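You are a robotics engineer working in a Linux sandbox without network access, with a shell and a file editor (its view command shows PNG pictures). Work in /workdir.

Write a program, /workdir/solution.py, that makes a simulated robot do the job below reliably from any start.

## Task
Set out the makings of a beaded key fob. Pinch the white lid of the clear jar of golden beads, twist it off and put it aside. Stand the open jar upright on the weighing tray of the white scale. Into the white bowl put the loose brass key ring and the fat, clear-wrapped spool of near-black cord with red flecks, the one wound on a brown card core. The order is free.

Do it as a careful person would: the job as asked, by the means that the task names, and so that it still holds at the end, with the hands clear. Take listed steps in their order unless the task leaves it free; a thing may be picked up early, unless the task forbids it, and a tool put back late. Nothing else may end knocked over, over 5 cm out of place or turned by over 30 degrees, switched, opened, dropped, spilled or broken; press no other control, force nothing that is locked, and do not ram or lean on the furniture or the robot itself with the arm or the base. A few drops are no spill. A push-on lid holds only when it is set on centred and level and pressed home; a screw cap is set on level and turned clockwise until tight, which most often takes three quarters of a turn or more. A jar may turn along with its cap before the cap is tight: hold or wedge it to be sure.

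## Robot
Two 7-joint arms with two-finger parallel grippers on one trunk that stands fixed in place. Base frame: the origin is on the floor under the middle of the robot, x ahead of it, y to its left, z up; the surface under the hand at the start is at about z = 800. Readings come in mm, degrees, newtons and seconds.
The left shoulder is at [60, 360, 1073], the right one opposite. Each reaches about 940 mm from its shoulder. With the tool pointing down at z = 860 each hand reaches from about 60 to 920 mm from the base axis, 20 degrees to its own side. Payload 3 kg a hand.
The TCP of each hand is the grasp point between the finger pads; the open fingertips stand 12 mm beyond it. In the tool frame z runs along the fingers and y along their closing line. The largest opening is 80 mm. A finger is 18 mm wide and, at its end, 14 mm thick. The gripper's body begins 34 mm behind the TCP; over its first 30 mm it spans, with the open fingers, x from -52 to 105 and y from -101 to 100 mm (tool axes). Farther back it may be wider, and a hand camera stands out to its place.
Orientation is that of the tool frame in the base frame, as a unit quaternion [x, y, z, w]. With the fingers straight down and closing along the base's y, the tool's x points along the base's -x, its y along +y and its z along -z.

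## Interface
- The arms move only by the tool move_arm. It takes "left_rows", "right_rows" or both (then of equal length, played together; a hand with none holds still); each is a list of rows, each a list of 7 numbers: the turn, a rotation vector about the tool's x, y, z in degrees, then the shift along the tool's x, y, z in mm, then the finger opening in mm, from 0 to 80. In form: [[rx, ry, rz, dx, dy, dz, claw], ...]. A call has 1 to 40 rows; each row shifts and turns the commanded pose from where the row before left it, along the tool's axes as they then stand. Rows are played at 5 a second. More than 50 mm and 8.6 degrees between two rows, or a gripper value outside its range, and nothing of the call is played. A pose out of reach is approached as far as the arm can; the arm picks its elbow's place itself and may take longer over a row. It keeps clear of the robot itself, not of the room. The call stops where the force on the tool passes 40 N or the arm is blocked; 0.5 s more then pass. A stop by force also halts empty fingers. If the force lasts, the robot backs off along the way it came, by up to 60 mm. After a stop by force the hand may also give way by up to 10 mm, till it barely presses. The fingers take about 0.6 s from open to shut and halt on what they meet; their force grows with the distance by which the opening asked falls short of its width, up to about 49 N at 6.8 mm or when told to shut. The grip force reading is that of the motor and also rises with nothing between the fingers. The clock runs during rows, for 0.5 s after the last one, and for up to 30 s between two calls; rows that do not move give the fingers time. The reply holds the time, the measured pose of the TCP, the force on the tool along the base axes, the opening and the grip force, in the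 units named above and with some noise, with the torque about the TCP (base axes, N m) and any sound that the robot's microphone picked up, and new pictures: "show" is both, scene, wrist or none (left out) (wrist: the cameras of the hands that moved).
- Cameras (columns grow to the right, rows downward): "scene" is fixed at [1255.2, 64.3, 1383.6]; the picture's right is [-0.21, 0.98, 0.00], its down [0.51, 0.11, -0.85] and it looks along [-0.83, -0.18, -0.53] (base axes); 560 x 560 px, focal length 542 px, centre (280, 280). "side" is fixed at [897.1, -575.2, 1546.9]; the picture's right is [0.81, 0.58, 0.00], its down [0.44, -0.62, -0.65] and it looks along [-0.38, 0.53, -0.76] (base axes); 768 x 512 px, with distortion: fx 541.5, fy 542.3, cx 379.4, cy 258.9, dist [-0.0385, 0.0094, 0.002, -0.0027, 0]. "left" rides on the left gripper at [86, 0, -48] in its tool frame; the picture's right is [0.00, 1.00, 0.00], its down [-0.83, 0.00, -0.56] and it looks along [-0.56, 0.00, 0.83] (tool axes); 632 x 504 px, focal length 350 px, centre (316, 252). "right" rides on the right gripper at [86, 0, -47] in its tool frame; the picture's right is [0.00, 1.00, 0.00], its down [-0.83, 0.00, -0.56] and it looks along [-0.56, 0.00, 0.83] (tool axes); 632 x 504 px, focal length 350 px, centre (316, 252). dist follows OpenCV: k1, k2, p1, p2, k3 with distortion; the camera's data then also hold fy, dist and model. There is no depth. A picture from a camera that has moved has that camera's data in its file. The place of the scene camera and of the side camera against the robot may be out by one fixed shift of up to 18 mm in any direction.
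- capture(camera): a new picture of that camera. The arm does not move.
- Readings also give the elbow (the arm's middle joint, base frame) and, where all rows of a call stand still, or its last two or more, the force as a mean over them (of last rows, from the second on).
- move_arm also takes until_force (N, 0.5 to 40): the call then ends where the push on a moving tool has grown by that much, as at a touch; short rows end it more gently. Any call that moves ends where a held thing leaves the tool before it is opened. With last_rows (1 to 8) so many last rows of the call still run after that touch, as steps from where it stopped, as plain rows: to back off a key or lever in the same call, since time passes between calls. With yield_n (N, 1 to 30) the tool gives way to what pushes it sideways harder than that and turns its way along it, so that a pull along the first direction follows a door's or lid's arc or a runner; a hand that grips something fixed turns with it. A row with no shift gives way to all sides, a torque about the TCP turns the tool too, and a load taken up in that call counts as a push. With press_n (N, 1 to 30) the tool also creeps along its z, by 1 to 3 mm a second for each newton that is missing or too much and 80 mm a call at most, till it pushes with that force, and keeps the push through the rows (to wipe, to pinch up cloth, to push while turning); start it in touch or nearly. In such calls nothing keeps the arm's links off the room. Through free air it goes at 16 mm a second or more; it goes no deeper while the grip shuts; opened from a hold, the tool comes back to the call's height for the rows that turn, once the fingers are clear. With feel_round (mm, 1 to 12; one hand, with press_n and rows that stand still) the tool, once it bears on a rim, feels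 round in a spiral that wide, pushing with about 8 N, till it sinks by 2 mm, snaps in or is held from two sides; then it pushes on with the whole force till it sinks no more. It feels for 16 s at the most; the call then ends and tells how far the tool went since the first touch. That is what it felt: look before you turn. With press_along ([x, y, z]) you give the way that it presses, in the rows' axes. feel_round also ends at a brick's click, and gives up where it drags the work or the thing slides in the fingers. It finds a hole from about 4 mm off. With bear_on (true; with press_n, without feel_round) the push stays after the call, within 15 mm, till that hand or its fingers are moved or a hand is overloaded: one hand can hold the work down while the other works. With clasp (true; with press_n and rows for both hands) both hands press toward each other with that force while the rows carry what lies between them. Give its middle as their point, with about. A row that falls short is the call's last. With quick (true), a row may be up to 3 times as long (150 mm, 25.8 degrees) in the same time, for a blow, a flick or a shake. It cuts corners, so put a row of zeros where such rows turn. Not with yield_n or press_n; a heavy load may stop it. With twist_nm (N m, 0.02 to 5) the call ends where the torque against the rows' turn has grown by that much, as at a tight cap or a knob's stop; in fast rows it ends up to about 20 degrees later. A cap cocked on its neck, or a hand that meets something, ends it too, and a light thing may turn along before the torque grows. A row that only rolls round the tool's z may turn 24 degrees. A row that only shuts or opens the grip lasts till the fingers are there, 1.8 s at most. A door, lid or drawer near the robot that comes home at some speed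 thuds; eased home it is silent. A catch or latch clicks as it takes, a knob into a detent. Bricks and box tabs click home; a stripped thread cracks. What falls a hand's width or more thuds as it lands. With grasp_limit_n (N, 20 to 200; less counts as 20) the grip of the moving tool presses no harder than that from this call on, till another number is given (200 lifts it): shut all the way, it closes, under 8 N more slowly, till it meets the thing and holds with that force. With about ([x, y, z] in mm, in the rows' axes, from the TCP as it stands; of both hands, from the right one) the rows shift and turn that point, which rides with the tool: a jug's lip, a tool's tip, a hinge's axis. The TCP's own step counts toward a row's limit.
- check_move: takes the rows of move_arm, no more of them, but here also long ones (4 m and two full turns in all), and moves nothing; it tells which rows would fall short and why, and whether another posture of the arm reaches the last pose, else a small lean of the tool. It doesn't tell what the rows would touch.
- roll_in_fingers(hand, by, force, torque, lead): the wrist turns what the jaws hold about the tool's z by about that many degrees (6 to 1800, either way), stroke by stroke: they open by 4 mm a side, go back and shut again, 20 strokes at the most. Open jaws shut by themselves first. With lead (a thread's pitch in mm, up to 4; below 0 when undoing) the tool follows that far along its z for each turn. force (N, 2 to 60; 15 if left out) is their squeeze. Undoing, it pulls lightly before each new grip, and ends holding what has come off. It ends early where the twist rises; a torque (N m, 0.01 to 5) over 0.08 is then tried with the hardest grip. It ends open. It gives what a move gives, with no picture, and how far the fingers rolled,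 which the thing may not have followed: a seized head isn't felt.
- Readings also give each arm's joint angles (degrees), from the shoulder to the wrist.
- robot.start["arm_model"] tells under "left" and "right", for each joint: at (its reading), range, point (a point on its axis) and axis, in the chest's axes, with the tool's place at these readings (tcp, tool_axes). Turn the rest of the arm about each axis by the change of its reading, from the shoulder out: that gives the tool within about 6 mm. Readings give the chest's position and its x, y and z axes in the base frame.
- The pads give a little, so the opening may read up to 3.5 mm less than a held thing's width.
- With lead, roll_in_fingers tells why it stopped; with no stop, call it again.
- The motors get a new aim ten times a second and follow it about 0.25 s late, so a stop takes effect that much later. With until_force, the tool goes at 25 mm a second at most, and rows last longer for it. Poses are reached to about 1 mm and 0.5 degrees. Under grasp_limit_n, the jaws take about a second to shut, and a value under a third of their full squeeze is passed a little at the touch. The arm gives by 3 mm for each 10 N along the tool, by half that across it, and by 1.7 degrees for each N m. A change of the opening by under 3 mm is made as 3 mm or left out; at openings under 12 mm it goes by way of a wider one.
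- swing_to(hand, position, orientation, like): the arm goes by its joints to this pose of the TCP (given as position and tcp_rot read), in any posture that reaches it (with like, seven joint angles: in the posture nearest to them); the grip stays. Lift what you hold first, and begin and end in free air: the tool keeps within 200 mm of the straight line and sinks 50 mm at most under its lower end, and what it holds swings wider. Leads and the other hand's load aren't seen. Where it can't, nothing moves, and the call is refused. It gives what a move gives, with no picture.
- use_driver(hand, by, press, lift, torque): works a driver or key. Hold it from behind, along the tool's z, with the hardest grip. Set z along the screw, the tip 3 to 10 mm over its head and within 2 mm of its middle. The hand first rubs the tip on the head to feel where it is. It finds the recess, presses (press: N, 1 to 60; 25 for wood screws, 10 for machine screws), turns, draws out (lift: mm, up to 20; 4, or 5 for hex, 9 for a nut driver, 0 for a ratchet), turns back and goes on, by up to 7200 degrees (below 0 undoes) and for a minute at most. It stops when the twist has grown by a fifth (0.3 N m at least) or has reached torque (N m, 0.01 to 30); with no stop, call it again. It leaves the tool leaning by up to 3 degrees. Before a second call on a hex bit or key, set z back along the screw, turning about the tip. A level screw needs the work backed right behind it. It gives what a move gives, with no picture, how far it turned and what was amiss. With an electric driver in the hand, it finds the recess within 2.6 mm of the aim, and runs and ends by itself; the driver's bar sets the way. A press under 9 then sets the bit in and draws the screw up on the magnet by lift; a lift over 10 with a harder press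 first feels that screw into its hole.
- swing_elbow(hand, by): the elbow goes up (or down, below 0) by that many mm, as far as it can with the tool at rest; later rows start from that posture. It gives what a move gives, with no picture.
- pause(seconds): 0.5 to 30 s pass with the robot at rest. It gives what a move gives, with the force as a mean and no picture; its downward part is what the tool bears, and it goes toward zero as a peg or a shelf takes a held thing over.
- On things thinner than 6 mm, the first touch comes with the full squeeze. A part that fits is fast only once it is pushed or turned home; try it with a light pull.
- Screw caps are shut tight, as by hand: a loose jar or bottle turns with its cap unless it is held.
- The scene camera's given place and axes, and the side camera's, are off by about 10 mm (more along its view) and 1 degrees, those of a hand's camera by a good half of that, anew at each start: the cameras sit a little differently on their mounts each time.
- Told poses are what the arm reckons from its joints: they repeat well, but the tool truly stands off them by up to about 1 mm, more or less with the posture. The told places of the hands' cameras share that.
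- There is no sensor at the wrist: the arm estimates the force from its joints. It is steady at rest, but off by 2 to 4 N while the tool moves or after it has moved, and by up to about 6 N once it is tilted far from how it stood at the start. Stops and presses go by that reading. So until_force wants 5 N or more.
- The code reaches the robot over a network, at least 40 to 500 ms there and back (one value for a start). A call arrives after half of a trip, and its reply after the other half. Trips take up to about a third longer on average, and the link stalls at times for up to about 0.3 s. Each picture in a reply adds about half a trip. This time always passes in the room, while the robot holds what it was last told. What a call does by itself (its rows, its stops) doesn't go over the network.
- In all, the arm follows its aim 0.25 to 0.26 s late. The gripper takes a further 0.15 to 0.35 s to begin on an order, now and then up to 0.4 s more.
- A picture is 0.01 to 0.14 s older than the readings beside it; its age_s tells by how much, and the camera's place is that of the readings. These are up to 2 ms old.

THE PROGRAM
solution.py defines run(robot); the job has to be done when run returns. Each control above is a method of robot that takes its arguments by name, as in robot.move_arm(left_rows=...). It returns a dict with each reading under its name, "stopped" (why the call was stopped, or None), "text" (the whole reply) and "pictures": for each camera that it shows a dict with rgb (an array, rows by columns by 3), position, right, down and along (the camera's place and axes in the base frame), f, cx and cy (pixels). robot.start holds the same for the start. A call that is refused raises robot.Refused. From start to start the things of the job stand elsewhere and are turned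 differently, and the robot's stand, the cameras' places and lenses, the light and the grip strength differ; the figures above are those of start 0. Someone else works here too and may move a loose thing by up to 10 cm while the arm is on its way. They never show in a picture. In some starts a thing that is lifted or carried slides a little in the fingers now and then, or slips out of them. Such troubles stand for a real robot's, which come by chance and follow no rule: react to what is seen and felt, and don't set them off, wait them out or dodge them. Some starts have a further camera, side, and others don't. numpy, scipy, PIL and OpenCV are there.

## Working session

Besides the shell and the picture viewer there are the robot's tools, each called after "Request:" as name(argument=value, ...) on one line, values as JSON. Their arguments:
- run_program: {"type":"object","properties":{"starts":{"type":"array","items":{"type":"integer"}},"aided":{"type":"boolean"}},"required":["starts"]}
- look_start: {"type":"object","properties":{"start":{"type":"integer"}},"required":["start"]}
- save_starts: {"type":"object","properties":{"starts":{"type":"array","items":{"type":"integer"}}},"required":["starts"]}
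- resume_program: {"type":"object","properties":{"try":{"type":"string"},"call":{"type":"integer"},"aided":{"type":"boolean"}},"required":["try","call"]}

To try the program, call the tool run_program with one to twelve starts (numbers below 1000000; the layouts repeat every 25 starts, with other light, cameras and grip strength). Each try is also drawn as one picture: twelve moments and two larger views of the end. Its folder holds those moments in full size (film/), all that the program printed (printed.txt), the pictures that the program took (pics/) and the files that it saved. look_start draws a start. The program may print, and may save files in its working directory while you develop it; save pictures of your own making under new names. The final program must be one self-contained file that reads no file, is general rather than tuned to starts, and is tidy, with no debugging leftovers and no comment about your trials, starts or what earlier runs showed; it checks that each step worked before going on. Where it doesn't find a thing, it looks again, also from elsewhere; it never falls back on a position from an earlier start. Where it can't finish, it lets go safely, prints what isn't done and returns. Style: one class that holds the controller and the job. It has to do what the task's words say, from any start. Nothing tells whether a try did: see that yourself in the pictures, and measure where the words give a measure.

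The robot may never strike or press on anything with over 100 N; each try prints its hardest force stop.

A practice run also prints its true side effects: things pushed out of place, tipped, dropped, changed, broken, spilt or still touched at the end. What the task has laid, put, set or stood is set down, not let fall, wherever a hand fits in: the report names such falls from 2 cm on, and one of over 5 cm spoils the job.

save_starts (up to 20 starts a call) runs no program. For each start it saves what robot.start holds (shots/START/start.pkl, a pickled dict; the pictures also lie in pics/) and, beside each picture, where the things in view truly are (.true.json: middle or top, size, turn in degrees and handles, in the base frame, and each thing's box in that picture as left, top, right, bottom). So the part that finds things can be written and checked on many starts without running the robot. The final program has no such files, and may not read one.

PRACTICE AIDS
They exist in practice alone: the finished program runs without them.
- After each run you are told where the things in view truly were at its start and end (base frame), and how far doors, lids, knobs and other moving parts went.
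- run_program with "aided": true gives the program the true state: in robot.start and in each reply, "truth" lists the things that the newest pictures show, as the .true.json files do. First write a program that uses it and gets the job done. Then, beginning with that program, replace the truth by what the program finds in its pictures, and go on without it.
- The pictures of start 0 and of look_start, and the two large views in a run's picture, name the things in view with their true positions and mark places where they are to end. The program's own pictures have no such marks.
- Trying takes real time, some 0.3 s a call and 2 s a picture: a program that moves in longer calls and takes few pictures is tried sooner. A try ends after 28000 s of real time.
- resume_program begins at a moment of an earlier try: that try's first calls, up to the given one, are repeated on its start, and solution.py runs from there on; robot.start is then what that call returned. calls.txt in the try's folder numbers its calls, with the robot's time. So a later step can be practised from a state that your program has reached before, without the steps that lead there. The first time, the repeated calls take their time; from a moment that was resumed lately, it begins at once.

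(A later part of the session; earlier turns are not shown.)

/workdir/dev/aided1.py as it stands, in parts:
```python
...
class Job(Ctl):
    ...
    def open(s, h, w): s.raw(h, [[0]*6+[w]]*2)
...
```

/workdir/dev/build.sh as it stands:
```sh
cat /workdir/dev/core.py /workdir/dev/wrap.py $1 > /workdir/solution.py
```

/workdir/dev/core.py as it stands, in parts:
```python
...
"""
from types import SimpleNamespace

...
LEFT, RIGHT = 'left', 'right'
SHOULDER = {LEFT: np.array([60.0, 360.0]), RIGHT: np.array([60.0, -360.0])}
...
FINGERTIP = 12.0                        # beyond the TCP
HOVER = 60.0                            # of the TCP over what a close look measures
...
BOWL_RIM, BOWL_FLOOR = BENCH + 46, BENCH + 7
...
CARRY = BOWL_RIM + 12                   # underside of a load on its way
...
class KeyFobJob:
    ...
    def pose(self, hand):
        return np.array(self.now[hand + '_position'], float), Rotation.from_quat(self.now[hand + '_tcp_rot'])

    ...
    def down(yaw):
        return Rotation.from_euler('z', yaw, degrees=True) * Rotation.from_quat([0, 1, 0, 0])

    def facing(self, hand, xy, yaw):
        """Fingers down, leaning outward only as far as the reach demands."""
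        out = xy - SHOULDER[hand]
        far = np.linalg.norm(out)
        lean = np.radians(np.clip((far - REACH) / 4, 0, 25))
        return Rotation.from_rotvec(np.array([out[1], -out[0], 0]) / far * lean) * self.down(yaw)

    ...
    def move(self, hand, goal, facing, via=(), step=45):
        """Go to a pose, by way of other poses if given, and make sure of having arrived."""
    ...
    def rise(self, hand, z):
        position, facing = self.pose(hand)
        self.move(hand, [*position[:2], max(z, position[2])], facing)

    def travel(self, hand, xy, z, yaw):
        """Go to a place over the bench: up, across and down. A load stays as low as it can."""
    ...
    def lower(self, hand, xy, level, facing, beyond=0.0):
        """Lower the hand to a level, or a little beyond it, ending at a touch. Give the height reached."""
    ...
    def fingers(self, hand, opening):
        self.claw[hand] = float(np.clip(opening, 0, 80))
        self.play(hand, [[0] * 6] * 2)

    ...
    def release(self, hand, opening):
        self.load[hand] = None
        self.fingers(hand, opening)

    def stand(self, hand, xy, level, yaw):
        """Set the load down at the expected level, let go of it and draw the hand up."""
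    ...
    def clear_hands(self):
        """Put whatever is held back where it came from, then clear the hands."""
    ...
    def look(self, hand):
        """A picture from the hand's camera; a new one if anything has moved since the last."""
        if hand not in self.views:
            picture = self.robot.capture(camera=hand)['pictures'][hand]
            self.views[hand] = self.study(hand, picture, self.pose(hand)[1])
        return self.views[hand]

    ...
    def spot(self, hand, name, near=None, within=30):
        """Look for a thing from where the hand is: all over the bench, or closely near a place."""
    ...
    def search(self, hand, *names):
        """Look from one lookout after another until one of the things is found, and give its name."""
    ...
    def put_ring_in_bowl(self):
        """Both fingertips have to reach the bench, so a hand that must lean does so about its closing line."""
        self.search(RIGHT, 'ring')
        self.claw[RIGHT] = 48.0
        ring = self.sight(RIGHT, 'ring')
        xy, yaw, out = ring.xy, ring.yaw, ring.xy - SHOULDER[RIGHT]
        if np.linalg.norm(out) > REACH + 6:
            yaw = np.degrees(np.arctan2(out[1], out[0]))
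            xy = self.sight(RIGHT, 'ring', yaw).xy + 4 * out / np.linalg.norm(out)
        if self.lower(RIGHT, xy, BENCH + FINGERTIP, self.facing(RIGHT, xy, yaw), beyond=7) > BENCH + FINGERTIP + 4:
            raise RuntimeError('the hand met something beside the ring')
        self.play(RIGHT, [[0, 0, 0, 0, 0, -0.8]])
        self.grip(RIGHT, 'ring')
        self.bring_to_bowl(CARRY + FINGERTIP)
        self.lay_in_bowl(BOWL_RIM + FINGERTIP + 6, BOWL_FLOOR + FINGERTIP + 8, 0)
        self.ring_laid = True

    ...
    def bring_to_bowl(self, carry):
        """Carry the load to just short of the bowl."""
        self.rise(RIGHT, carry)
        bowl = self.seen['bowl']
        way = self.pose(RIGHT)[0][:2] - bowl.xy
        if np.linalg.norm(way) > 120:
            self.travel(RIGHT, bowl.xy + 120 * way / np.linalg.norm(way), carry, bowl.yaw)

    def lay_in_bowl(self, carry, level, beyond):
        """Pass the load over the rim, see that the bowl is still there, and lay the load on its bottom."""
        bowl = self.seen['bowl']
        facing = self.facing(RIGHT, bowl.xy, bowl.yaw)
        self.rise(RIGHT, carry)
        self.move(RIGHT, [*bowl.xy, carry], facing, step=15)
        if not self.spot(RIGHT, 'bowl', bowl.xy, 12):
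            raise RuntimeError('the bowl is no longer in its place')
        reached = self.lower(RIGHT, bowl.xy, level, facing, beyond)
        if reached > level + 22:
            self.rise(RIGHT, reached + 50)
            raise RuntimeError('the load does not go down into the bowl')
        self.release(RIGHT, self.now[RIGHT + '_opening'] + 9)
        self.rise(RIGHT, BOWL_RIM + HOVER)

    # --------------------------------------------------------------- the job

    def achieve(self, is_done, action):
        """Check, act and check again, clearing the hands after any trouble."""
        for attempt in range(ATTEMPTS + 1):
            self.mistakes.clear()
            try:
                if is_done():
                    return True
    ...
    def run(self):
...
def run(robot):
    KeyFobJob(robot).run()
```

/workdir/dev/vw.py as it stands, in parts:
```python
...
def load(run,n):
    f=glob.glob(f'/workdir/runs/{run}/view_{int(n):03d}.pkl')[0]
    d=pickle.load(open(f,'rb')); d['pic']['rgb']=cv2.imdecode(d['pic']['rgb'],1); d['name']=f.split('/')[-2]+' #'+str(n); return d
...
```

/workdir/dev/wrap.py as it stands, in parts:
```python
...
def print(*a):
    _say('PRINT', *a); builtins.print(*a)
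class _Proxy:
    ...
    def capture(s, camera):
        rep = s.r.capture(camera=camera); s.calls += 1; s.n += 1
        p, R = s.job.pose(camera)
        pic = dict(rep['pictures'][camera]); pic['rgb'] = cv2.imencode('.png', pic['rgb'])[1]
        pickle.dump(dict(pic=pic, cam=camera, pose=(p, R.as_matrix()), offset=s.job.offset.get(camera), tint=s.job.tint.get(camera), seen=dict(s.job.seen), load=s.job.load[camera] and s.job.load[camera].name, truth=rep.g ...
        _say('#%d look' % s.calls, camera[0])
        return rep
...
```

```bash
cd /workdir; grep -n "ring" runs/020_start93/log.txt | cut -c1-200 | head -30; echo; awk '/ring_in_bowl/{f=1} f' runs/020_start91/log.txt | grep -v clear_hands | grep -v park | cut -c1-170 | head -120
```

```text
94:      spot ['right', 'ring'] -> {'xy': [610.0, -116.0], 'z': 802.0, 'yaw': 69.9} 
97:      spot ['right', 'ring'] -> {'xy': [611.0, -117.0], 'z': 802.0, 'yaw': 70.52} 
98:#70 152.9 r achieve.put_ring_in_bowl.lower 22 [611.1, -117.8, 812.4] [0, 0, 70] F [-1.1, 0.0, 3.3] o 47.9 0.0 stopped in row 18 (right hand): the force on the tool changed by as much as was asked; 
99:#71 153.8 r run.achieve.put_ring_in_bowl 1 [611.3, -117.6, 813.4] [0, 0, 70] F [-0.7, 0.7, 2.2] o 47.9 0.0 
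100:#72 155.9 r put_ring_in_bowl.grip.fingers 2 [611.1, -117.9, 813.1] [0, 0, 70] F [0.8, 0.1, 1.7] o 23.9 42.8 
101:#73 157.2 r bring_to_bowl.rise.move 3 [611.7, -117.6, 869.3] [0, 0, 70] F [-1.0, 0.9, 0.2] o 23.9 42.6 
102:#74 159.7 r put_ring_in_bowl.lay_in_bowl.move 12 [639.8, -32.0, 866.4] [0, 0, 18] F [0.6, 1.0, 2.7] o 14.1 0.0 stopped in row 10 (right hand): the held thing left the tool; the commanded pose is n
103:PRINT Trouble: the ring slipped out of the fingers.
123:#88 190.2 r bring_to_bowl.rise.move 3 [770.9, -337.8, 877.9] [0, 0, -5] F [1.6, -1.3, 2.6] o 35.7 43.0 
124:#89 192.8 r bring_to_bowl.travel.move 10 [704.2, -155.9, 877.2] [0, 0, -1] F [-1.2, 1.2, 2.6] o 0.0 32.7 stopped in row 9 (right hand): the held thing left the tool; the commanded pose is now the
152:#109 229.6 r bring_to_bowl.rise.move 3 [654.6, -152.0, 870.0] [0, 0, 20] F [-1.7, 3.0, 1.0] o 35.7 42.2 
153:#110 230.5 r bring_to_bowl.rise.move 1 [655.9, -149.5, 877.9] [1, -1, 20] F [-0.8, 1.4, 1.3] o 35.7 42.7 
154:#111 232.1 r bring_to_bowl.travel.move 4 [655.9, -124.6, 877.9] [0, 0, 0] F [-1.1, 0.2, 1.5] o 35.7 43.0 
189:PRINT Done: the key ring in the bowl

#67 137.3 r put_ring_in_bowl.lower.move 1 [710.0, -126.5, 860.5] [0, 0, 106] F [0.3, 0.3, -0.9] o 48.1 0.0 
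#68 142.0 r achieve.put_ring_in_bowl.lower 22 [712.1, -127.4, 812.6] [0, 0, 106] F [0.4, 1.4, -0.7] o 48.1 0.1 stopped in row 20 (right hand): the force on the tool chang
#69 142.8 r run.achieve.put_ring_in_bowl 1 [711.7, -127.7, 813.7] [0, 0, 106] F [0.6, 1.3, -1.6] o 48.1 0.1 
#70 144.2 r put_ring_in_bowl.grip.fingers 2 [711.9, -127.7, 813.3] [0, 0, 106] F [0.4, 0.9, -1.9] o 24.2 39.3 
#71 145.4 r bring_to_bowl.rise.move 3 [711.6, -128.1, 869.7] [0, 0, 106] F [1.4, 0.8, -2.5] o 24.2 39.2 
#72 147.8 r put_ring_in_bowl.lay_in_bowl.move 18 [697.6, -75.6, 867.0] [0, 0, 54] F [1.2, -0.8, -1.6] o 0.0 30.4 stopped in row 9 (right hand): the held thing left the to
PRINT Trouble: the ring slipped out of the fingers.
#77 158.7 r sight.travel.move 14 [681.9, -23.7, 901.6] [0, 0, 0] F [0.3, 0.7, -0.8] o 80.0 0.1 
#78 159.5 r sight.travel.move 1 [681.6, -20.2, 905.8] [0, 0, 0] F [1.0, 0.6, -1.2] o 80.0 0.0 
#79 look r
      spot ['right', 'bowl'] -> {'xy': [681.52, -20.85], 'z': 846.0, 'yaw': 0.0} 
      bowl_contents [] -> (False, False) 
#80 161.6 r search.travel.move 6 [648.8, -31.3, 1129.7] [0, 0, 0] F [0.1, 1.0, -1.2] o 80.0 0.1 
#81 look r
      spot ['right', 'ring'] -> {'xy': [678.0, -200.0], 'z': 802.0, 'yaw': 0.0} 
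#82 164.1 r sight.travel.move 8 [678.4, -201.0, 863.4] [0, 0, 0] F [-0.1, 0.0, -1.2] o 48.1 0.0 
#83 look r
      spot ['right', 'ring'] -> {'xy': [680.0, -199.0], 'z': 802.0, 'yaw': 0.0} 
#84 168.8 r achieve.put_ring_in_bowl.lower 22 [680.3, -199.2, 812.6] [0, 0, 0] F [0.7, 1.5, -0.5] o 48.1 0.0 stopped in row 19 (right hand): the force on the tool changed
#85 169.6 r run.achieve.put_ring_in_bowl 1 [680.7, -199.1, 813.7] [0, 0, 0] F [0.7, 1.6, -0.9] o 48.1 0.0 
#86 171.5 r put_ring_in_bowl.grip.fingers 2 [680.7, -199.0, 813.6] [0, 0, 0] F [0.6, 1.8, -1.0] o 23.9 38.6 
#87 172.7 r bring_to_bowl.rise.move 3 [680.4, -199.5, 869.7] [0, 0, 0] F [1.5, 1.6, -2.6] o 23.9 39.0 
#88 174.0 r bring_to_bowl.travel.move 3 [680.8, -141.1, 869.6] [0, 0, 0] F [1.0, -0.3, -1.3] o 23.9 38.7 
#89 176.4 r put_ring_in_bowl.lay_in_bowl.move 9 [682.2, -19.8, 864.4] [0, 0, 0] F [1.6, -0.1, -0.5] o 23.9 38.8 
#90 look r
      spot ['right', 'bowl'] -> {'xy': [678.52, -19.9], 'z': 846.0, 'yaw': 0.0} 
#91 178.3 r put_ring_in_bowl.lay_in_bowl.lower 9 [681.6, -20.8, 833.5] [0, 0, 0] F [0.5, 0.6, -1.8] o 14.0 0.1 stopped in row 7 (right hand): the held thing left the tool
PRINT Trouble: the ring slipped out of the fingers.
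#96 188.9 r sight.travel.move 14 [675.4, -18.4, 904.5] [0, 0, 0] F [1.8, 1.4, -2.0] o 80.0 0.1 
#97 189.7 r sight.travel.move 1 [677.9, -19.8, 906.5] [0, 0, 0] F [0.8, 0.8, -1.9] o 80.0 0.0 
#98 look r
      spot ['right', 'bowl'] -> {'xy': [681.51, -20.88], 'z': 846.0, 'yaw': 0.0} 
      bowl_contents [] -> (True, False) 
#99 190.7 r sight.travel.move 1 [682.4, -20.4, 906.1] [0, 0, 0] F [0.8, 0.3, -1.1] o 80.0 0.1 
#100 look r
      spot ['right', 'bowl'] -> {'xy': [681.5, -20.84], 'z': 846.0, 'yaw': 0.0} 
      bowl_contents [] -> (True, False) 
#101 193.2 r search.travel.move 8 [650.8, -231.2, 1129.8] [0, 0, 0] F [0.7, -0.4, -2.0] o 80.0 0.0 
#102 look r
      spot ['right', 'spool'] -> {'xy': [770.0, -342.0], 'z': 868.0, 'yaw': 0.0, 'upright': False, 'merit': 2.02} 
#103 195.5 r sight.travel.move 6 [769.9, -341.3, 928.0] [0, 0, 0] F [1.1, 0.2, 0.5] o 80.0 0.0 
#104 look r
      spot ['right', 'spool'] -> {'xy': [771.03, -340.3], 'z': 868.0, 'yaw': -5.0, 'upright': False, 'merit': 1.96} 
#105 196.6 r put_spool_in_bowl.lower.move 1 [771.8, -340.3, 927.8] [0, 0, -5] F [1.8, 0.6, -1.7] o 80.0 0.1 
#106 201.8 r achieve.put_spool_in_bowl.lower 23 [772.1, -340.2, 819.6] [0, 0, -5] F [0.7, 0.5, -0.7] o 80.0 0.0 
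#107 203.6 r put_spool_in_bowl.grip.fingers 2 [772.0, -340.2, 819.4] [0, 0, -5] F [0.7, 0.4, -0.6] o 36.6 39.1 
#108 204.9 r bring_to_bowl.rise.move 3 [771.8, -340.2, 877.4] [0, 0, -5] F [-0.5, 0.1, -0.4] o 0.0 18.9 stopped in row 3 (right hand): the held thing left the tool; the c
PRINT Trouble: the spool slipped out of the fingers.
#113 215.4 r sight.travel.move 14 [682.6, -21.0, 907.8] [0, 0, 0] F [0.9, 0.3, -1.9] o 80.0 0.1 
#114 look r
      spot ['right', 'bowl'] -> {'xy': [681.55, -20.81], 'z': 846.0, 'yaw': 0.0} 
      bowl_contents [] -> (True, False) 
#115 218.6 r search.travel.move 8 [648.2, -229.6, 1129.1] [0, 0, 0] F [0.1, -0.1, -2.4] o 80.0 0.2 
#116 look r
      spot ['right', 'spool'] -> {'xy': [768.12, -304.61], 'z': 868.0, 'yaw': -10.0, 'upright': False, 'merit': 2.08} 
#117 220.9 r sight.travel.move 6 [767.9, -304.5, 927.6] [0, 0, -10] F [-0.5, -0.3, -1.5] o 80.0 0.0 
#118 look r
      spot ['right', 'spool'] -> {'xy': [771.15, -303.91], 'z': 868.0, 'yaw': -5.0, 'upright': False, 'merit': 2.01} 
#119 222.8 r put_spool_in_bowl.lower.move 1 [770.1, -304.5, 927.4] [0, 0, -5] F [0.4, 1.0, -1.7] o 80.0 0.0 
#120 228.0 r achieve.put_spool_in_bowl.lower 23 [772.7, -305.1, 820.0] [0, 0, -5] F [1.4, -0.2, -1.7] o 80.0 0.0 
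#121 230.2 r put_spool_in_bowl.grip.fingers 2 [774.9, -306.0, 826.2] [0, 0, -5] F [-0.6, -1.0, 8.6] o 35.9 36.4 
#122 231.4 r bring_to_bowl.rise.move 3 [772.9, -304.7, 871.2] [0, 0, -5] F [0.0, 0.9, -2.2] o 35.9 36.7 
#123 232.3 r bring_to_bowl.rise.move 1 [774.8, -306.0, 878.2] [0, -1, -5] F [0.2, 1.0, -2.0] o 35.9 36.6 
#124 234.3 r bring_to_bowl.travel.move 8 [732.2, -174.9, 878.1] [0, 0, -1] F [1.7, 0.0, -1.8] o 0.0 27.3 stopped in row 7 (right hand): the held thing left the tool; the 
PRINT Trouble: the spool slipped out of the fingers.
#129 244.1 r sight.travel.move 14 [678.5, -19.8, 905.6] [0, 0, 0] F [1.5, 0.9, -1.0] o 79.6 0.0 
#130 244.9 r sight.travel.move 1 [681.6, -21.5, 905.3] [0, 0, 0] F [0.8, 1.2, -1.4] o 79.6 0.1 
#131 look r
      spot ['right', 'bowl'] -> {'xy': [681.55, -20.87], 'z': 846.0, 'yaw': 0.0} 
      bowl_contents [] -> (True, False) 
#132 247.4 r search.travel.move 8 [651.3, -230.2, 1130.1] [0, 0, 0] F [0.9, 0.9, -0.9] o 79.6 0.0 
#133 look r
      spot ['right', 'spool'] -> {'xy': [738.12, -286.61], 'z': 868.0, 'yaw': -10.0, 'upright': False, 'merit': 2.07} 
#134 249.7 r sight.travel.move 6 [737.7, -286.4, 927.2] [0, 1, -10] F [-0.3, 1.1, -0.1] o 79.6 0.1 
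#135 look r
      spot ['right', 'spool'] -> {'xy': [736.24, -284.22], 'z': 868.0, 'yaw': -10.0, 'upright': False, 'merit': 1.96} 
#136 255.3 r achieve.put_spool_in_bowl.lower 23 [735.9, -284.3, 819.1] [0, 0, -10] F [2.3, 0.9, -1.3] o 79.6 0.1 
#137 257.1 r put_spool_in_bowl.grip.fingers 2 [735.9, -284.3, 819.1] [0, 0, -10] F [2.3, 0.7, -1.3] o 35.9 39.6 
#138 258.3 r bring_to_bowl.rise.move 3 [736.5, -283.7, 877.1] [0, 0, -10] F [0.6, 0.1, -1.9] o 35.9 38.5 
#139 260.1 r bring_to_bowl.travel.move 6 [705.9, -138.9, 877.1] [0, 0, 0] F [0.6, 0.0, -0.6] o 35.9 38.9 
#140 262.9 r achieve.put_spool_in_bowl.lower 11 [705.9, -138.9, 832.3] [0, 0, 0] F [1.2, 0.0, -0.8] o 35.9 38.7 
#141 263.9 r lay_in_bowl.rise.move 2 [705.9, -138.8, 877.7] [0, 0, 0] F [1.1, -0.1, -2.5] o 35.9 39.1 
#142 266.3 r put_spool_in_bowl.lay_in_bowl.move 9 [681.2, -21.4, 876.6] [0, 0, 0] F [0.7, 0.4, -2.7] o 35.9 39.0 
#143 look r
      spot ['right', 'bowl'] -> {'xy': [679.57, -20.76], 'z': 846.0, 'yaw': 0.0} 
#144 268.6 r put_spool_in_bowl.lay_in_bowl.lower 24 [681.7, -20.3, 854.7] [0, 0, 0] F [1.2, 0.2, -1.0] o 35.9 39.0 stopped in row 7 (right hand): the force on the tool ch
#145 269.7 r put_spool_in_bowl.lay_in_bowl.lower 20 [681.7, -19.8, 854.6] [0, 0, 0] F [1.5, 0.5, -0.9] o 35.9 39.0 stopped in row 3 (right hand): the force on the tool ch
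#146 271.1 r lay_in_bowl.release.fingers 2 [681.6, -19.8, 854.6] [0, 0, 0] F [1.1, 0.3, -1.8] o 44.9 0.1 
#147 272.1 r lay_in_bowl.rise.move 2 [681.2, -20.0, 905.3] [0, 0, 0] F [0.7, 1.1, -1.6] o 44.9 0.1 
#148 look r
      spot ['right', 'bowl'] -> {'xy': [681.58, -20.69], 'z': 846.0, 'yaw': 0.0} 
      bowl_contents [] -> (True, True) 
#149 275.4 r search.travel.move 12 [520.5, -430.9, 1130.4] [0, 0, 0] F [0.8, 1.2, -1.1] o 79.8 0.0 
#150 look r
      spot ['right', 'lid'] -> {'xy': [665.53, -400.01], 'z': 815.0, 'yaw': 0.0} 
#152 279.6 l search.travel.move 7 [649.1, 232.0, 1130.5] [0, 0, 0] F [-0.4, 1.2, 0.8] o 79.8 0.1 
#153 look l
      spot ['left', 'scale'] -> {'xy': [727.5, 188.5], 'z': 818.0, 'yaw': 0.0} 
      spot ['left', 'open jar'] -> {'xy': [708.54, 191.48], 'z': 895.0, 'yaw': -20.0} 
#155 286.1 r sight.travel.move 14 [682.3, -21.0, 906.7] [0, 0, 0] F [-0.2, 0.8, -1.0] o 79.8 0.0 
#156 look r
      spot ['right', 'bowl'] -> {'xy': [681.59, -20.69], 'z': 846.0, 'yaw': 0.0} 
      bowl_contents [] -> (True, True) 
      spot ['right', 'bowl'] -> {'xy': [681.59, -20.68], 'z': 846.0, 'yaw': 0.0} 
      bowl_contents [] -> (True, True) 
PRINT Done: the lid twisted off and put aside
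PRINT Done: the open jar on the scale
PRINT Done: the key ring in the bowl
PRINT Done: the spool in the bowl
```

```bash
cd /workdir; grep -n "look r" runs/020_start95/log.txt | tail -9 | tr '\n' ' '; grep "lay_in_bowl.lower" runs/0{16,17,20}*/log.txt | grep spool | awk '{print $1,$8,$6,$7}' | sed 's/runs\///; s/\/log.txt//' | awk '{printf "%s %s; ",$1,$2}'; cd dev; python3 - <<'E'
from vw import *
import subprocess
def last(run):
    fs=sorted(glob.glob(f'/workdir/runs/{run}/view_*.pkl')); return [f[-7:-4] for f in fs]
a=last('020_start95')
subprocess.run(['python3','vw.py','020_start91:135,143,148','020_start95:'+','.join([a[-6],a[-5],a[-4]])])
for n in ['104','135','143','148']:
    d=load('020_start91',n)
    for t in d['truth']:
        if 'red and teal' in t['name']: print(n,t)
E
```

```text
115:#82 look r 129:#94 look r 133:#96 look r 136:#98 look r 139:#100 look r 148:#108 look r 154:#113 look r 158:#115 look r 167:#121 look r 016_start57:#104 834.7]; 016_start58:#110 835.8]; 016_start60:#260 832.3]; 016_start61:#109 832.2]; 016_start68:#108 835.0]; 016_start69:#95 832.0]; 016_start70:#101 833.6]; 016_start71:#92 833.2]; 016_start72:#108 835.6]; 016_start73:#109 852.3]; 016_start73:#110 851.9]; 016_start73:#133 852.7]; 016_start73:#134 852.7]; 016_start73:#156 853.8]; 016_start73:#157 853.4]; 016_start73:#180 852.6]; 016_start73:#181 852.2]; 016_start73:#205 852.6]; 016_start73:#206 852.5]; 016_start74:#91 833.9]; 017_start60:#166 829.3]; 017_start62:#136 855.2]; 017_start62:#137 854.6]; 017_start73:#96 833.4]; 017_start75:#92 833.8]; 017_start76:#95 833.4]; 017_start77:#96 833.6]; 017_start78:#94 833.8]; 017_start79:#97 837.0]; 017_start80:#94 833.4]; 017_start81:#110 835.3]; 017_start82:#123 853.5]; 017_start82:#124 854.1]; 017_start83:#95 833.1]; 020_start84:#110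 834.0]; 020_start85:#97 834.0]; 020_start86:#91 833.1]; 020_start87:#93 834.9]; 020_start88:#92 834.0]; 020_start89:#123 833.3]; 020_start90:#91 832.4]; 020_start91:#144 854.7]; 020_start91:#145 854.6]; 020_start92:#91 834.3]; 020_start93:#116 856.0]; 020_start93:#117 856.0]; 020_start94:#94 834.1]; 020_start95:#109 858.0]; 020_start95:#110 857.7]; 104 {'name': 'wrapped red and teal spool', 'centre': [761.0, -331.0, 818.0], 'size': [56.0, 37.0, 90.0], 'yaw': -90.0, 'tilt': 90, 'foot_top_z': [800.0, 837.0]}
135 {'name': 'wrapped red and teal spool', 'centre': [726.0, -294.0, 818.0], 'size': [56.0, 37.0, 90.0], 'yaw': 79.0, 'tilt': 90, 'foot_top_z': [798.0, 838.0]}
143 {'name': 'wrapped red and teal spool', 'centre': [673.0, -30.0, 876.0], 'size': [56.0, 37.0, 90.0], 'yaw': 90.0, 'tilt': 90, 'foot_top_z': [856.0, 895.0]}
148 {'name': 'wrapped red and teal spool', 'centre': [682.0, -26.0, 850.0], 'size': [56.0, 37.0, 90.0], 'yaw': 90.0, 'tilt': 102, 'foot_top_z': [823.0, 878.0]}
```

View /tmp/a.png

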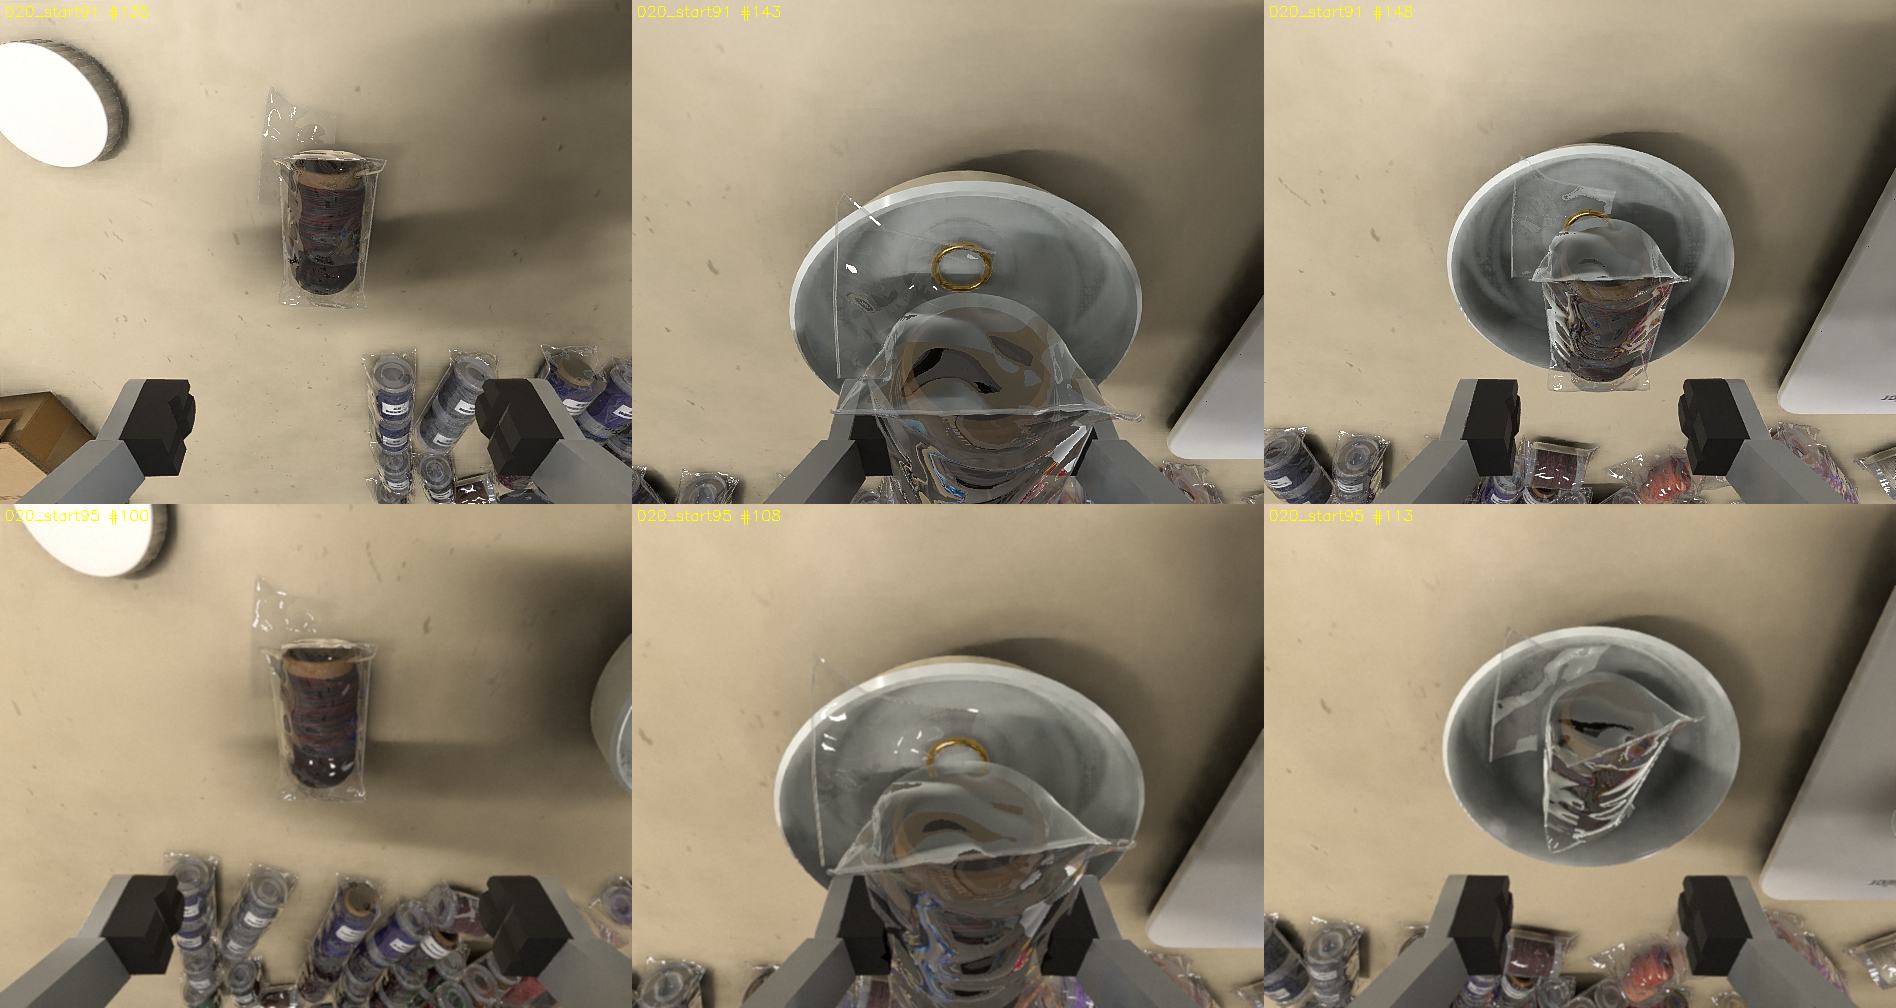

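```bash
cd /workdir/dev; python3 - <<'E'
from vw import *
for run in ['016_start73','017_start62','017_start82','020_start91','020_start93','020_start95']:
    last=None; out=[]
    for f in sorted(glob.glob(f'/workdir/runs/{run}/view_*.pkl')):
        for t in pickle.load(open(f,'rb')).get('truth') or []:
            if 'red and teal' in t['name']:
                k=(tuple(int(x) for x in t['centre']),int(t['yaw']),t['tilt'])
                if k!=last: out.append(f"#{f[-7:-4]} {k}")
                last=k
    print(run,' '.join(out[:7]).replace(', ',','))
E
cat > extra.py <<'E'

def _main(J):
    J.claw[RIGHT] = 0.0
    p, f = J.pose(RIGHT)
    J.load[RIGHT] = SimpleNamespace(name='spool', origin=p, facing=f)
    xy = p[:2]; out = xy - SHOULDER[RIGHT]
    yaw = np.degrees(np.arctan2(out[1], out[0])) - 90
    def show():
        rep = J.robot.r.capture(camera='scene')
        print([t for t in rep['truth'] if 'red and teal' in t['name'] or t['name'] == 'bead bowl'])
    print(J.lower(RIGHT, xy, 837, f, 12)); show()
    J.rise(RIGHT, 874)
    print(J.lower(RIGHT, xy, 837, J.facing(RIGHT, xy, yaw) * Rotation.from_euler('y', -28, degrees=True), 12)); show()
    J.release(RIGHT, 45)
    J.rise(RIGHT, 906); J.fingers(RIGHT, 80); J.travel(RIGHT, xy, 906, 0); J.look(RIGHT); show()
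E
python3 - <<'E'
from scipy.spatial.transform import Rotation as R
d=R.from_quat([0,1,0,0])
print((d*R.from_euler('y',-28,degrees=True)).apply([1,0,0]))
E
cd ..; sh dev/build.sh /workdir/dev/extra.py
```

```text
016_start73 #006 ((711,-281,818),-90,90) #095 ((660,-224,818),30,90) #108 ((683,68,877),90,90) #119 ((661,-226,818),30,90) #132 ((674,64,876),90,90) #143 ((665,-225,818),30,90) #155 ((668,59,877),90,90)
017_start62 #006 ((711,-331,818),-90,90) #113 ((686,12,878),-90,90) #121 ((708,-303,811),-87,90) #135 ((689,9,864),-93,88) #140 ((688,7,831),-95,96)
017_start82 #006 ((711,-281,818),-90,90) #122 ((679,65,869),-88,92) #127 ((675,64,831),-92,95)
020_start91 #006 ((761,-331,818),-90,90) #114 ((761,-297,811),-94,90) #131 ((726,-294,818),79,90) #143 ((673,-30,876),90,90) #148 ((682,-26,850),90,102)
020_start93 #006 ((761,-331,818),-90,90) #095 ((643,-148,811),-73,90) #115 ((641,0,866),-92,88) #120 ((636,1,831),-101,95)
020_start95 #006 ((661,-281,818),-90,90) #094 ((619,-136,818),96,90) #108 ((583,39,870),90,89) #113 ((586,41,845),94,112)
[-0.88294759  0.         -0.46947156]
```

```bash
cd /workdir; sed -i "s/from_euler('y', -28/from_euler('y', 28/" dev/extra.py; sh dev/build.sh /workdir/dev/extra.py; grep -n "look r" runs/020_start93/log.txt | tail -6 | tr '\n' ' '
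```

```text
144:#103 look r 147:#105 look r 158:#115 look r 164:#120 look r 169:#123 look r 178:#129 look r 
```

Request:
resume_program(try="020_start91", call=143, aided=true)

```text
start 91: the program ran to its end; ended at 285 s after 14 calls; force stops 0; side effects: brass key ring was let fall 2 cm into its place; picture: runs/021_start91/film.png
truly, at the start (base frame, mm): bead jar middle [633.0, -258.0, 846.0], turned -59.0 degrees; wrapped red and teal spool middle [761.0, -331.0, 818.0], turned -90.0 degrees; bead bowl top [682.0, -21.0, 807.0], turned 66.0 degrees; brass key ring middle [711.0, -126.0, 802.0], turned -142.0 degrees; bench scale pan top [728.0, 190.0, 818.0], turned -90.0 degrees; bead jar lid middle [633.0, -258.0, 889.0], turned -59.0 degrees; bench scale tare button middle [624.0, 135.0, 819.0], slid to -0.0 (shut 0.0, open 2.0); bench scale middle [710.0, 190.0, 809.0], turned -90.0 degrees; bead bowl middle [682.0, -21.0, 823.0], turned 66.0 degrees
truly, at the end (base frame, mm): bead jar middle [726.0, 189.0, 864.0], turned -136.0 degrees; wrapped red and teal spool middle [673.0, -15.0, 844.0], turned 36.0 degrees; bead bowl top [681.0, -20.0, 807.0], turned 67.0 degrees; brass key ring middle [679.0, -20.0, 809.0], turned -179.0 degrees; bench scale pan top [728.0, 190.0, 818.0], turned -90.0 degrees; bead bowl middle [681.0, -20.0, 823.0], turned 67.0 degrees; bench scale tare button middle [624.0, 135.0, 819.0], slid to -0.0 (shut 0.0, open 2.0); bench scale middle [710.0, 190.0, 809.0], turned -90.0 degrees; wrapped dusky rose spool middle [899.0, -42.0, 815.0], turned -17.0 degrees; wrapped lilac spool middle [877.0, 91.0, 814.0], turned 174.0 degrees; iceland blue cord spool middle [953.0, -52.0, 922.0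], turned -90.0 degrees; wrapped coral spool middle [888.0, 136.0, 814.0], turned 72.0 degrees; prussian blue cord spool middle [953.0, -82.0, 922.0], turned -90.0 degrees; wrapped plum spool middle [946.0, -54.0, 815.0], turned -111.0 degrees; clear pack of orange cord middle [937.0, 64.0, 815.0], turned -90.0 degrees; wrapped purple cone middle [938.0, -135.0, 815.0], turned -100.0 degrees
truly, parts that move: bench scale tare button slides from 0 (shut) to 2 (open) mm: -0 at the start, -0 to -0 on the way, -0 at the end; mailing box lid turns from 0 (shut) to 115 (open) degrees: -0 at the start, -0 to -0 on the way, -0 at the end
854.7
[{'name': 'wrapped red and teal spool', 'centre': [673.0, -30.0, 854.0], 'size': [56.0, 37.0, 90.0], 'yaw': 90.0, 'tilt': 91, 'foot_top_z': [834.0, 874.0]}, {'name': 'bead bowl', 'top': [680.0, -22.0, 811.0], 'size': [47.0, 47.0], 'yaw': 67.0}, {'name': 'bead bowl', 'centre': [678.0, -23.0, 827.0], 'size': [110.0, 107.0, 46.0], 'yaw': 67.0, 'tilt': 10, 'foot_top_z': [791.0, 863.0]}]
842.9
[{'name': 'wrapped red and teal spool', 'centre': [669.0, -18.0, 846.0], 'size': [56.0, 37.0, 90.0], 'yaw': 28.0, 'tilt': 118, 'foot_top_z': [807.0, 884.0]}, {'name': 'bead bowl', 'top': [681.0, -20.0, 808.0], 'size': [47.0, 47.0], 'yaw': 67.0}, {'name': 'bead bowl', 'centre': [680.0, -20.0, 824.0], 'size': [110.0, 107.0, 46.0], 'yaw': 67.0, 'tilt': 3, 'foot_top_z': [798.0, 851.0]}]
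[{'name': 'wrapped red and teal spool', 'centre': [673.0, -15.0, 844.0], 'size': [56.0, 37.0, 90.0], 'yaw': 36.0, 'tilt': 113, 'foot_top_z': [801.0, 888.0]}, {'name': 'bead bowl', 'top': [681.0, -20.0, 807.0], 'size': [47.0, 47.0], 'yaw': 67.0}, {'name': 'bead bowl', 'centre': [681.0, -20.0, 823.0], 'size': [110.0, 107.0, 46.0], 'yaw': 67.0, 'tilt': 0, 'foot_top_z': [800.0, 846.0]}]
```

Request:
resume_program(try="020_start93", call=115, aided=true)

```text
start 93: the program ran to its end; ended at 259 s after 14 calls; force stops 0; side effects: brass key ring was let fall 5 cm into its place; picture: runs/022_start93/film.png
truly, at the start (base frame, mm): bead jar middle [713.0, -242.0, 846.0], turned 100.0 degrees; wrapped red and teal spool middle [761.0, -331.0, 818.0], turned -90.0 degrees; bead bowl top [652.0, -5.0, 807.0], turned 138.0 degrees; brass key ring middle [611.0, -117.0, 802.0], turned 169.0 degrees; bench scale pan top [728.0, 190.0, 818.0], turned -90.0 degrees; bead jar lid middle [713.0, -242.0, 889.0], turned 100.0 degrees; bench scale tare button middle [624.0, 135.0, 819.0], slid to -0.0 (shut 0.0, open 2.0); bench scale middle [710.0, 190.0, 809.0], turned -90.0 degrees; bead bowl middle [652.0, -5.0, 823.0], turned 138.0 degrees; wrapped lilac spool middle [877.0, 91.0, 814.0], turned 174.0 degrees; wrapped coral spool middle [888.0, 136.0, 814.0], turned 72.0 degrees; iceland blue cord spool middle [953.0, -52.0, 922.0], turned -90.0 degrees; wrapped ivory spool middle [904.0, 243.0, 814.0], turned 46.0 degrees; sea blue cord spool middle [982.0, -53.0, 956.0], turned -90.0 degrees; blossom twin pack middle [935.0, 189.0, 814.0], turned -52.0 degrees; prussian blue cord spool middle [953.0, -82.0, 922.0], turned -90.0 degrees
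truly, at the end (base frame, mm): bead jar middle [741.0, 208.0, 864.0], turned 15.0 degrees; wrapped red and teal spool middle [647.0, 11.0, 837.0], turned -112.0 degrees; bead bowl top [652.0, 2.0, 807.0], turned 140.0 degrees; brass key ring middle [651.0, -5.0, 809.0], turned 117.0 degrees; bench scale pan top [728.0, 190.0, 818.0], turned -90.0 degrees; bead bowl middle [652.0, 2.0, 823.0], turned 140.0 degrees; bench scale tare button middle [624.0, 135.0, 819.0], slid to -0.0 (shut 0.0, open 2.0); bench scale middle [710.0, 190.0, 809.0], turned -90.0 degrees; wrapped lilac spool middle [877.0, 91.0, 814.0], turned 174.0 degrees; wrapped dusky rose spool middle [899.0, -42.0, 815.0], turned -17.0 degrees; wrapped coral spool middle [888.0, 136.0, 814.0], turned 72.0 degrees; iceland blue cord spool middle [953.0, -52.0, 922.0], turned -90.0 degrees; clear pack of orange cord middle [937.0, 64.0, 815.0], turned -90.0 degrees; prussian blue cord spool middle [953.0, -82.0, 922.0], turned -90.0 degrees; wrapped plum spool middle [946.0, -54.0, 815.0], turned -111.0 degrees; wrapped purple cone middle [938.0, -135.0, 815.0], turned -100.0 degrees
truly, parts that move: bench scale tare button slides from 0 (shut) to 2 (open) mm: -0 at the start, -0 to -0 on the way, -0 at the end; mailing box lid turns from 0 (shut) to 115 (open) degrees: -0 at the start, -0 to -0 on the way, -0 at the end
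855.5
[{'name': 'wrapped red and teal spool', 'centre': [641.0, 1.0, 843.0], 'size': [56.0, 37.0, 90.0], 'yaw': -91.0, 'tilt': 89, 'foot_top_z': [809.0, 878.0]}, {'name': 'bead bowl', 'top': [650.0, -4.0, 813.0], 'size': [47.0, 47.0], 'yaw': 137.0}, {'name': 'bead bowl', 'centre': [647.0, -2.0, 828.0], 'size': [110.0, 107.0, 46.0], 'yaw': 137.0, 'tilt': 14, 'foot_top_z': [790.0, 866.0]}]
843.9
[{'name': 'wrapped red and teal spool', 'centre': [647.0, 10.0, 837.0], 'size': [56.0, 37.0, 90.0], 'yaw': -114.0, 'tilt': 117, 'foot_top_z': [787.0, 887.0]}, {'name': 'bead bowl', 'top': [652.0, 1.0, 807.0], 'size': [47.0, 47.0], 'yaw': 139.0}, {'name': 'bead bowl', 'centre': [652.0, 1.0, 823.0], 'size': [110.0, 107.0, 46.0], 'yaw': 139.0, 'tilt': 0, 'foot_top_z': [800.0, 847.0]}]
[{'name': 'wrapped red and teal spool', 'centre': [647.0, 11.0, 837.0], 'size': [56.0, 37.0, 90.0], 'yaw': -112.0, 'tilt': 118, 'foot_top_z': [786.0, 888.0]}, {'name': 'bead bowl', 'top': [652.0, 2.0, 807.0], 'size': [47.0, 47.0], 'yaw': 140.0}, {'name': 'bead bowl', 'centre': [652.0, 2.0, 823.0], 'size': [110.0, 107.0, 46.0], 'yaw': 140.0, 'tilt': 0, 'foot_top_z': [800.0, 846.0]}]
```

```bash
cd /workdir/dev; python3 - <<'E'
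s=open('core.py').read()
old=s[s.index("    def lay_in_bowl(self"):s.index("    # --------------------------------------------------------------- the job")]
new='''    def lay_in_bowl(self, carry, level, beyond):
        """Pass the load over the rim, see that the bowl is still there, and lay the load on its bottom.

        A load that catches on the rim, as the flap of the spool's wrap can, is dipped in with one end first.
        """
        bowl = self.seen['bowl']
        ways = [self.facing(RIGHT, bowl.xy, yaw) * Rotation.from_euler('y', dip, degrees=True)
                for yaw, dip in ((bowl.yaw, 0), (-60, 30), (100, -30))]
        self.rise(RIGHT, carry)
        self.move(RIGHT, [*bowl.xy, carry], ways[0], step=15)
        if not self.spot(RIGHT, 'bowl', bowl.xy, 12):
            raise RuntimeError('the bowl is no longer in its place')
        for slack, facing in product((11, 22), ways):
            if self.lower(RIGHT, bowl.xy, level, facing, beyond) < level + slack:
                self.release(RIGHT, self.now[RIGHT + '_opening'] + 9)
                return self.rise(RIGHT, BOWL_RIM + HOVER)
            self.rise(RIGHT, carry)
        raise RuntimeError('the load does not go down into the bowl')

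'''
s=s.replace(old,new)
s=s.replace("from types import SimpleNamespace","from itertools import product\nfrom types import SimpleNamespace")
s=s.replace('''        self.bring_to_bowl(CARRY + FINGERTIP)
        self.lay_in_bowl(BOWL_RIM + FINGERTIP + 6, BOWL_FLOOR + FINGERTIP + 8, 0)
''','''        carry = BOWL_RIM + FINGERTIP + 6
        self.bring_to_bowl(carry)
        self.lay_in_bowl(carry, BOWL_FLOOR + FINGERTIP + 8, 0)
''')
open('core.py','w').write(s)
E
O=$(grep "calibrate \['right'" ../runs/020_start91/log.txt | sed 's/.*None \[ *//; s/ *\]//; s/  */,/'); echo $O
cat > extra.py <<E

def _main(J):
    J.offset['right'] = np.array([$O])
    J.claw[RIGHT] = 0.0
    p, f = J.pose(RIGHT)
    J.load[RIGHT] = SimpleNamespace(name='spool', origin=p, facing=f)
    xy = np.array([700.0, -200.0])
    J.move(RIGHT, [*xy, 877], J.down(125))
    J.stand(RIGHT, xy, 819, 125)
    J.clear_hands()
    J.search(RIGHT, 'bowl')
    print(J.achieve(J.spool_is_in_bowl, J.put_spool_in_bowl))
E
cd ..; sh dev/build.sh /workdir/dev/extra.py
```

```text
-0.,-4.7
```

Request:
resume_program(try="020_start91", call=139, aided=true)

```text
start 91: the program crashed; ended at 271 s after 3 calls; force stops 0; side effects: brass key ring was let fall 2 cm into its place; picture: runs/023_start91/film.png
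truly, at the start (base frame, mm): bead jar middle [633.0, -258.0, 846.0], turned -59.0 degrees; wrapped red and teal spool middle [761.0, -331.0, 818.0], turned -90.0 degrees; bead bowl top [682.0, -21.0, 807.0], turned 66.0 degrees; brass key ring middle [711.0, -126.0, 802.0], turned -142.0 degrees; bench scale pan top [728.0, 190.0, 818.0], turned -90.0 degrees; bead jar lid middle [633.0, -258.0, 889.0], turned -59.0 degrees; bench scale tare button middle [624.0, 135.0, 819.0], slid to -0.0 (shut 0.0, open 2.0); bench scale middle [710.0, 190.0, 809.0], turned -90.0 degrees; bead bowl middle [682.0, -21.0, 823.0], turned 66.0 degrees
truly, at the end (base frame, mm): bead jar middle [726.0, 189.0, 864.0], turned -136.0 degrees; wrapped red and teal spool middle [711.0, -202.0, 818.0], turned -145.0 degrees; bead bowl top [682.0, -21.0, 807.0], turned 66.0 degrees; brass key ring middle [680.0, -21.0, 809.0], turned 180.0 degrees; bench scale pan top [728.0, 190.0, 818.0], turned -90.0 degrees; bead bowl middle [682.0, -21.0, 823.0], turned 66.0 degrees; bead jar lid middle [665.0, -397.0, 807.0], turned 51.0 degrees; slate twin pack middle [920.0, -214.0, 814.0], turned -110.0 degrees; navy twin pack middle [912.0, -261.0, 814.0], turned -93.0 degrees; wrapped purple cone middle [938.0, -135.0, 815.0], turned -100.0 degrees; wrapped dusky rose spool middle [899.0, -42.0, 815.0], turned -17.0 degrees; purple twin pack middle [952.0, -99.0, 814.0], turned -110.0 degrees; jade blue cord spool middle [953.0, -141.0, 922.0], turned -90.0 degrees; wrapped plum spool middle [946.0, -54.0, 815.0], turned -111.0 degrees; whale-fall blue cord spool middle [953.0, -111.0, 922.0], turned -90.0 degrees; prussian blue cord spool middle [953.0, -82.0, 922.0], turned -90.0 degrees
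truly, parts that move: bench scale tare button slides from 0 (shut) to 2 (open) mm: -0 at the start, -0 to -0 on the way, -0 at the end; mailing box lid turns from 0 (shut) to 115 (open) degrees: -0 at the start, -0 to -0 on the way, -0 at the end
Traceback (most recent call last):
  File "solution.py", line 813, in run
    globals().get('_main', KeyFobJob.run)(job)
    ~~~~~~~~~~~~~~~~~~~~~~~~~~~~~~~~~~~~~^^^^^
  File "solution.py", line 822, in _main
    J.stand(RIGHT, xy, 819, 125)
    ~~~~~~~^^^^^^^^^^^^^^^^^^^^^
  File "solution.py", line 170, in stand
    self.seen[name].xy = xy
    ~~~~~~~~~^^^^^^
KeyError: 'spool'
```

```bash
cd /workdir; tail -32 runs/023_start91/log.txt | cut -c1-170; cd dev; python3 vw.py 023_start91:$(grep "look r" ../runs/023_start91/log.txt | tail -4 | sed 's/#//; s/ .*//' | head -3 | paste -sd,)
```

```text
#1 265.0 r run._main.move 21 [700.4, -199.5, 876.9] [0, 0, 125] F [2.0, 1.6, -1.8] o 35.9 39.2 
#2 269.9 r _main.stand.lower 26 [699.8, -199.6, 819.5] [0, 0, 125] F [0.9, -0.1, -0.5] o 35.9 39.4 stopped in row 21 (right hand): the force on the tool changed by as muc
#3 271.2 r stand.release.fingers 2 [699.0, -200.4, 819.4] [0, 0, 125] F [0.2, -0.2, -1.1] o 58.9 0.0 Traceback (most recent call last):
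  File "/workdir/dev/vw.py", line 25, in <module>
    d=load(run,n); im=d['pic']['rgb'][...,::-1].copy(); cv2.putText(im,d['name'],(4,16),0,0.5,(0,255,255),1); ims.append(im)
  File "/workdir/dev/vw.py", line 6, in load
    f=glob.glob(f'/workdir/runs/{run}/view_{int(n):03d}.pkl')[0]
                                            ~~~^^^
ValueError: invalid literal for int() with base 10: ''
```

```bash
cd /workdir; sed -i "s/^    J.stand(RIGHT, xy, 819, 125)/    J.seen['spool'] = SimpleNamespace(xy=xy, z=868.0, yaw=0.0)\n    J.stand(RIGHT, xy, 819, 125)/" dev/extra.py; sh dev/build.sh /workdir/dev/extra.py
```

```text
(no output)
```

Request:
resume_program(try="020_start91", call=139, aided=true)

```text
start 91: the program ran to its end; ended at 339 s after 43 calls; force stops 0; side effects: brass key ring was let fall 2 cm into its place; picture: runs/024_start91/film.png
truly, at the start (base frame, mm): bead jar middle [633.0, -258.0, 846.0], turned -59.0 degrees; wrapped red and teal spool middle [761.0, -331.0, 818.0], turned -90.0 degrees; bead bowl top [682.0, -21.0, 807.0], turned 66.0 degrees; brass key ring middle [711.0, -126.0, 802.0], turned -142.0 degrees; bench scale pan top [728.0, 190.0, 818.0], turned -90.0 degrees; bead jar lid middle [633.0, -258.0, 889.0], turned -59.0 degrees; bench scale tare button middle [624.0, 135.0, 819.0], slid to -0.0 (shut 0.0, open 2.0); bench scale middle [710.0, 190.0, 809.0], turned -90.0 degrees; bead bowl middle [682.0, -21.0, 823.0], turned 66.0 degrees
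truly, at the end (base frame, mm): bead jar middle [726.0, 189.0, 864.0], turned -136.0 degrees; wrapped red and teal spool middle [672.0, -10.0, 854.0], turned 13.0 degrees; bead bowl top [691.0, -34.0, 807.0], turned 81.0 degrees; brass key ring middle [676.0, -29.0, 809.0], turned -172.0 degrees; bench scale pan top [728.0, 190.0, 818.0], turned -90.0 degrees; bead bowl middle [691.0, -34.0, 823.0], turned 81.0 degrees; bench scale tare button middle [624.0, 135.0, 819.0], slid to -0.0 (shut 0.0, open 2.0); wrapped dusky rose spool middle [899.0, -42.0, 815.0], turned -17.0 degrees; wrapped lilac spool middle [877.0, 91.0, 814.0], turned 174.0 degrees; bench scale middle [710.0, 190.0, 809.0], turned -90.0 degrees; iceland blue cord spool middle [953.0, -52.0, 922.0], turned -90.0 degrees; prussian blue cord spool middle [953.0, -82.0, 922.0], turned -90.0 degrees; wrapped plum spool middle [946.0, -54.0, 815.0], turned -111.0 degrees; wrapped purple cone middle [938.0, -135.0, 815.0], turned -100.0 degrees; whale-fall blue cord spool middle [953.0, -111.0, 922.0], turned -90.0 degrees; wrapped coral spool middle [888.0, 136.0, 814.0], turned 72.0 degrees
truly, parts that move: bench scale tare button slides from 0 (shut) to 2 (open) mm: -0 at the start, -0 to -0 on the way, -0 at the end
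True
```

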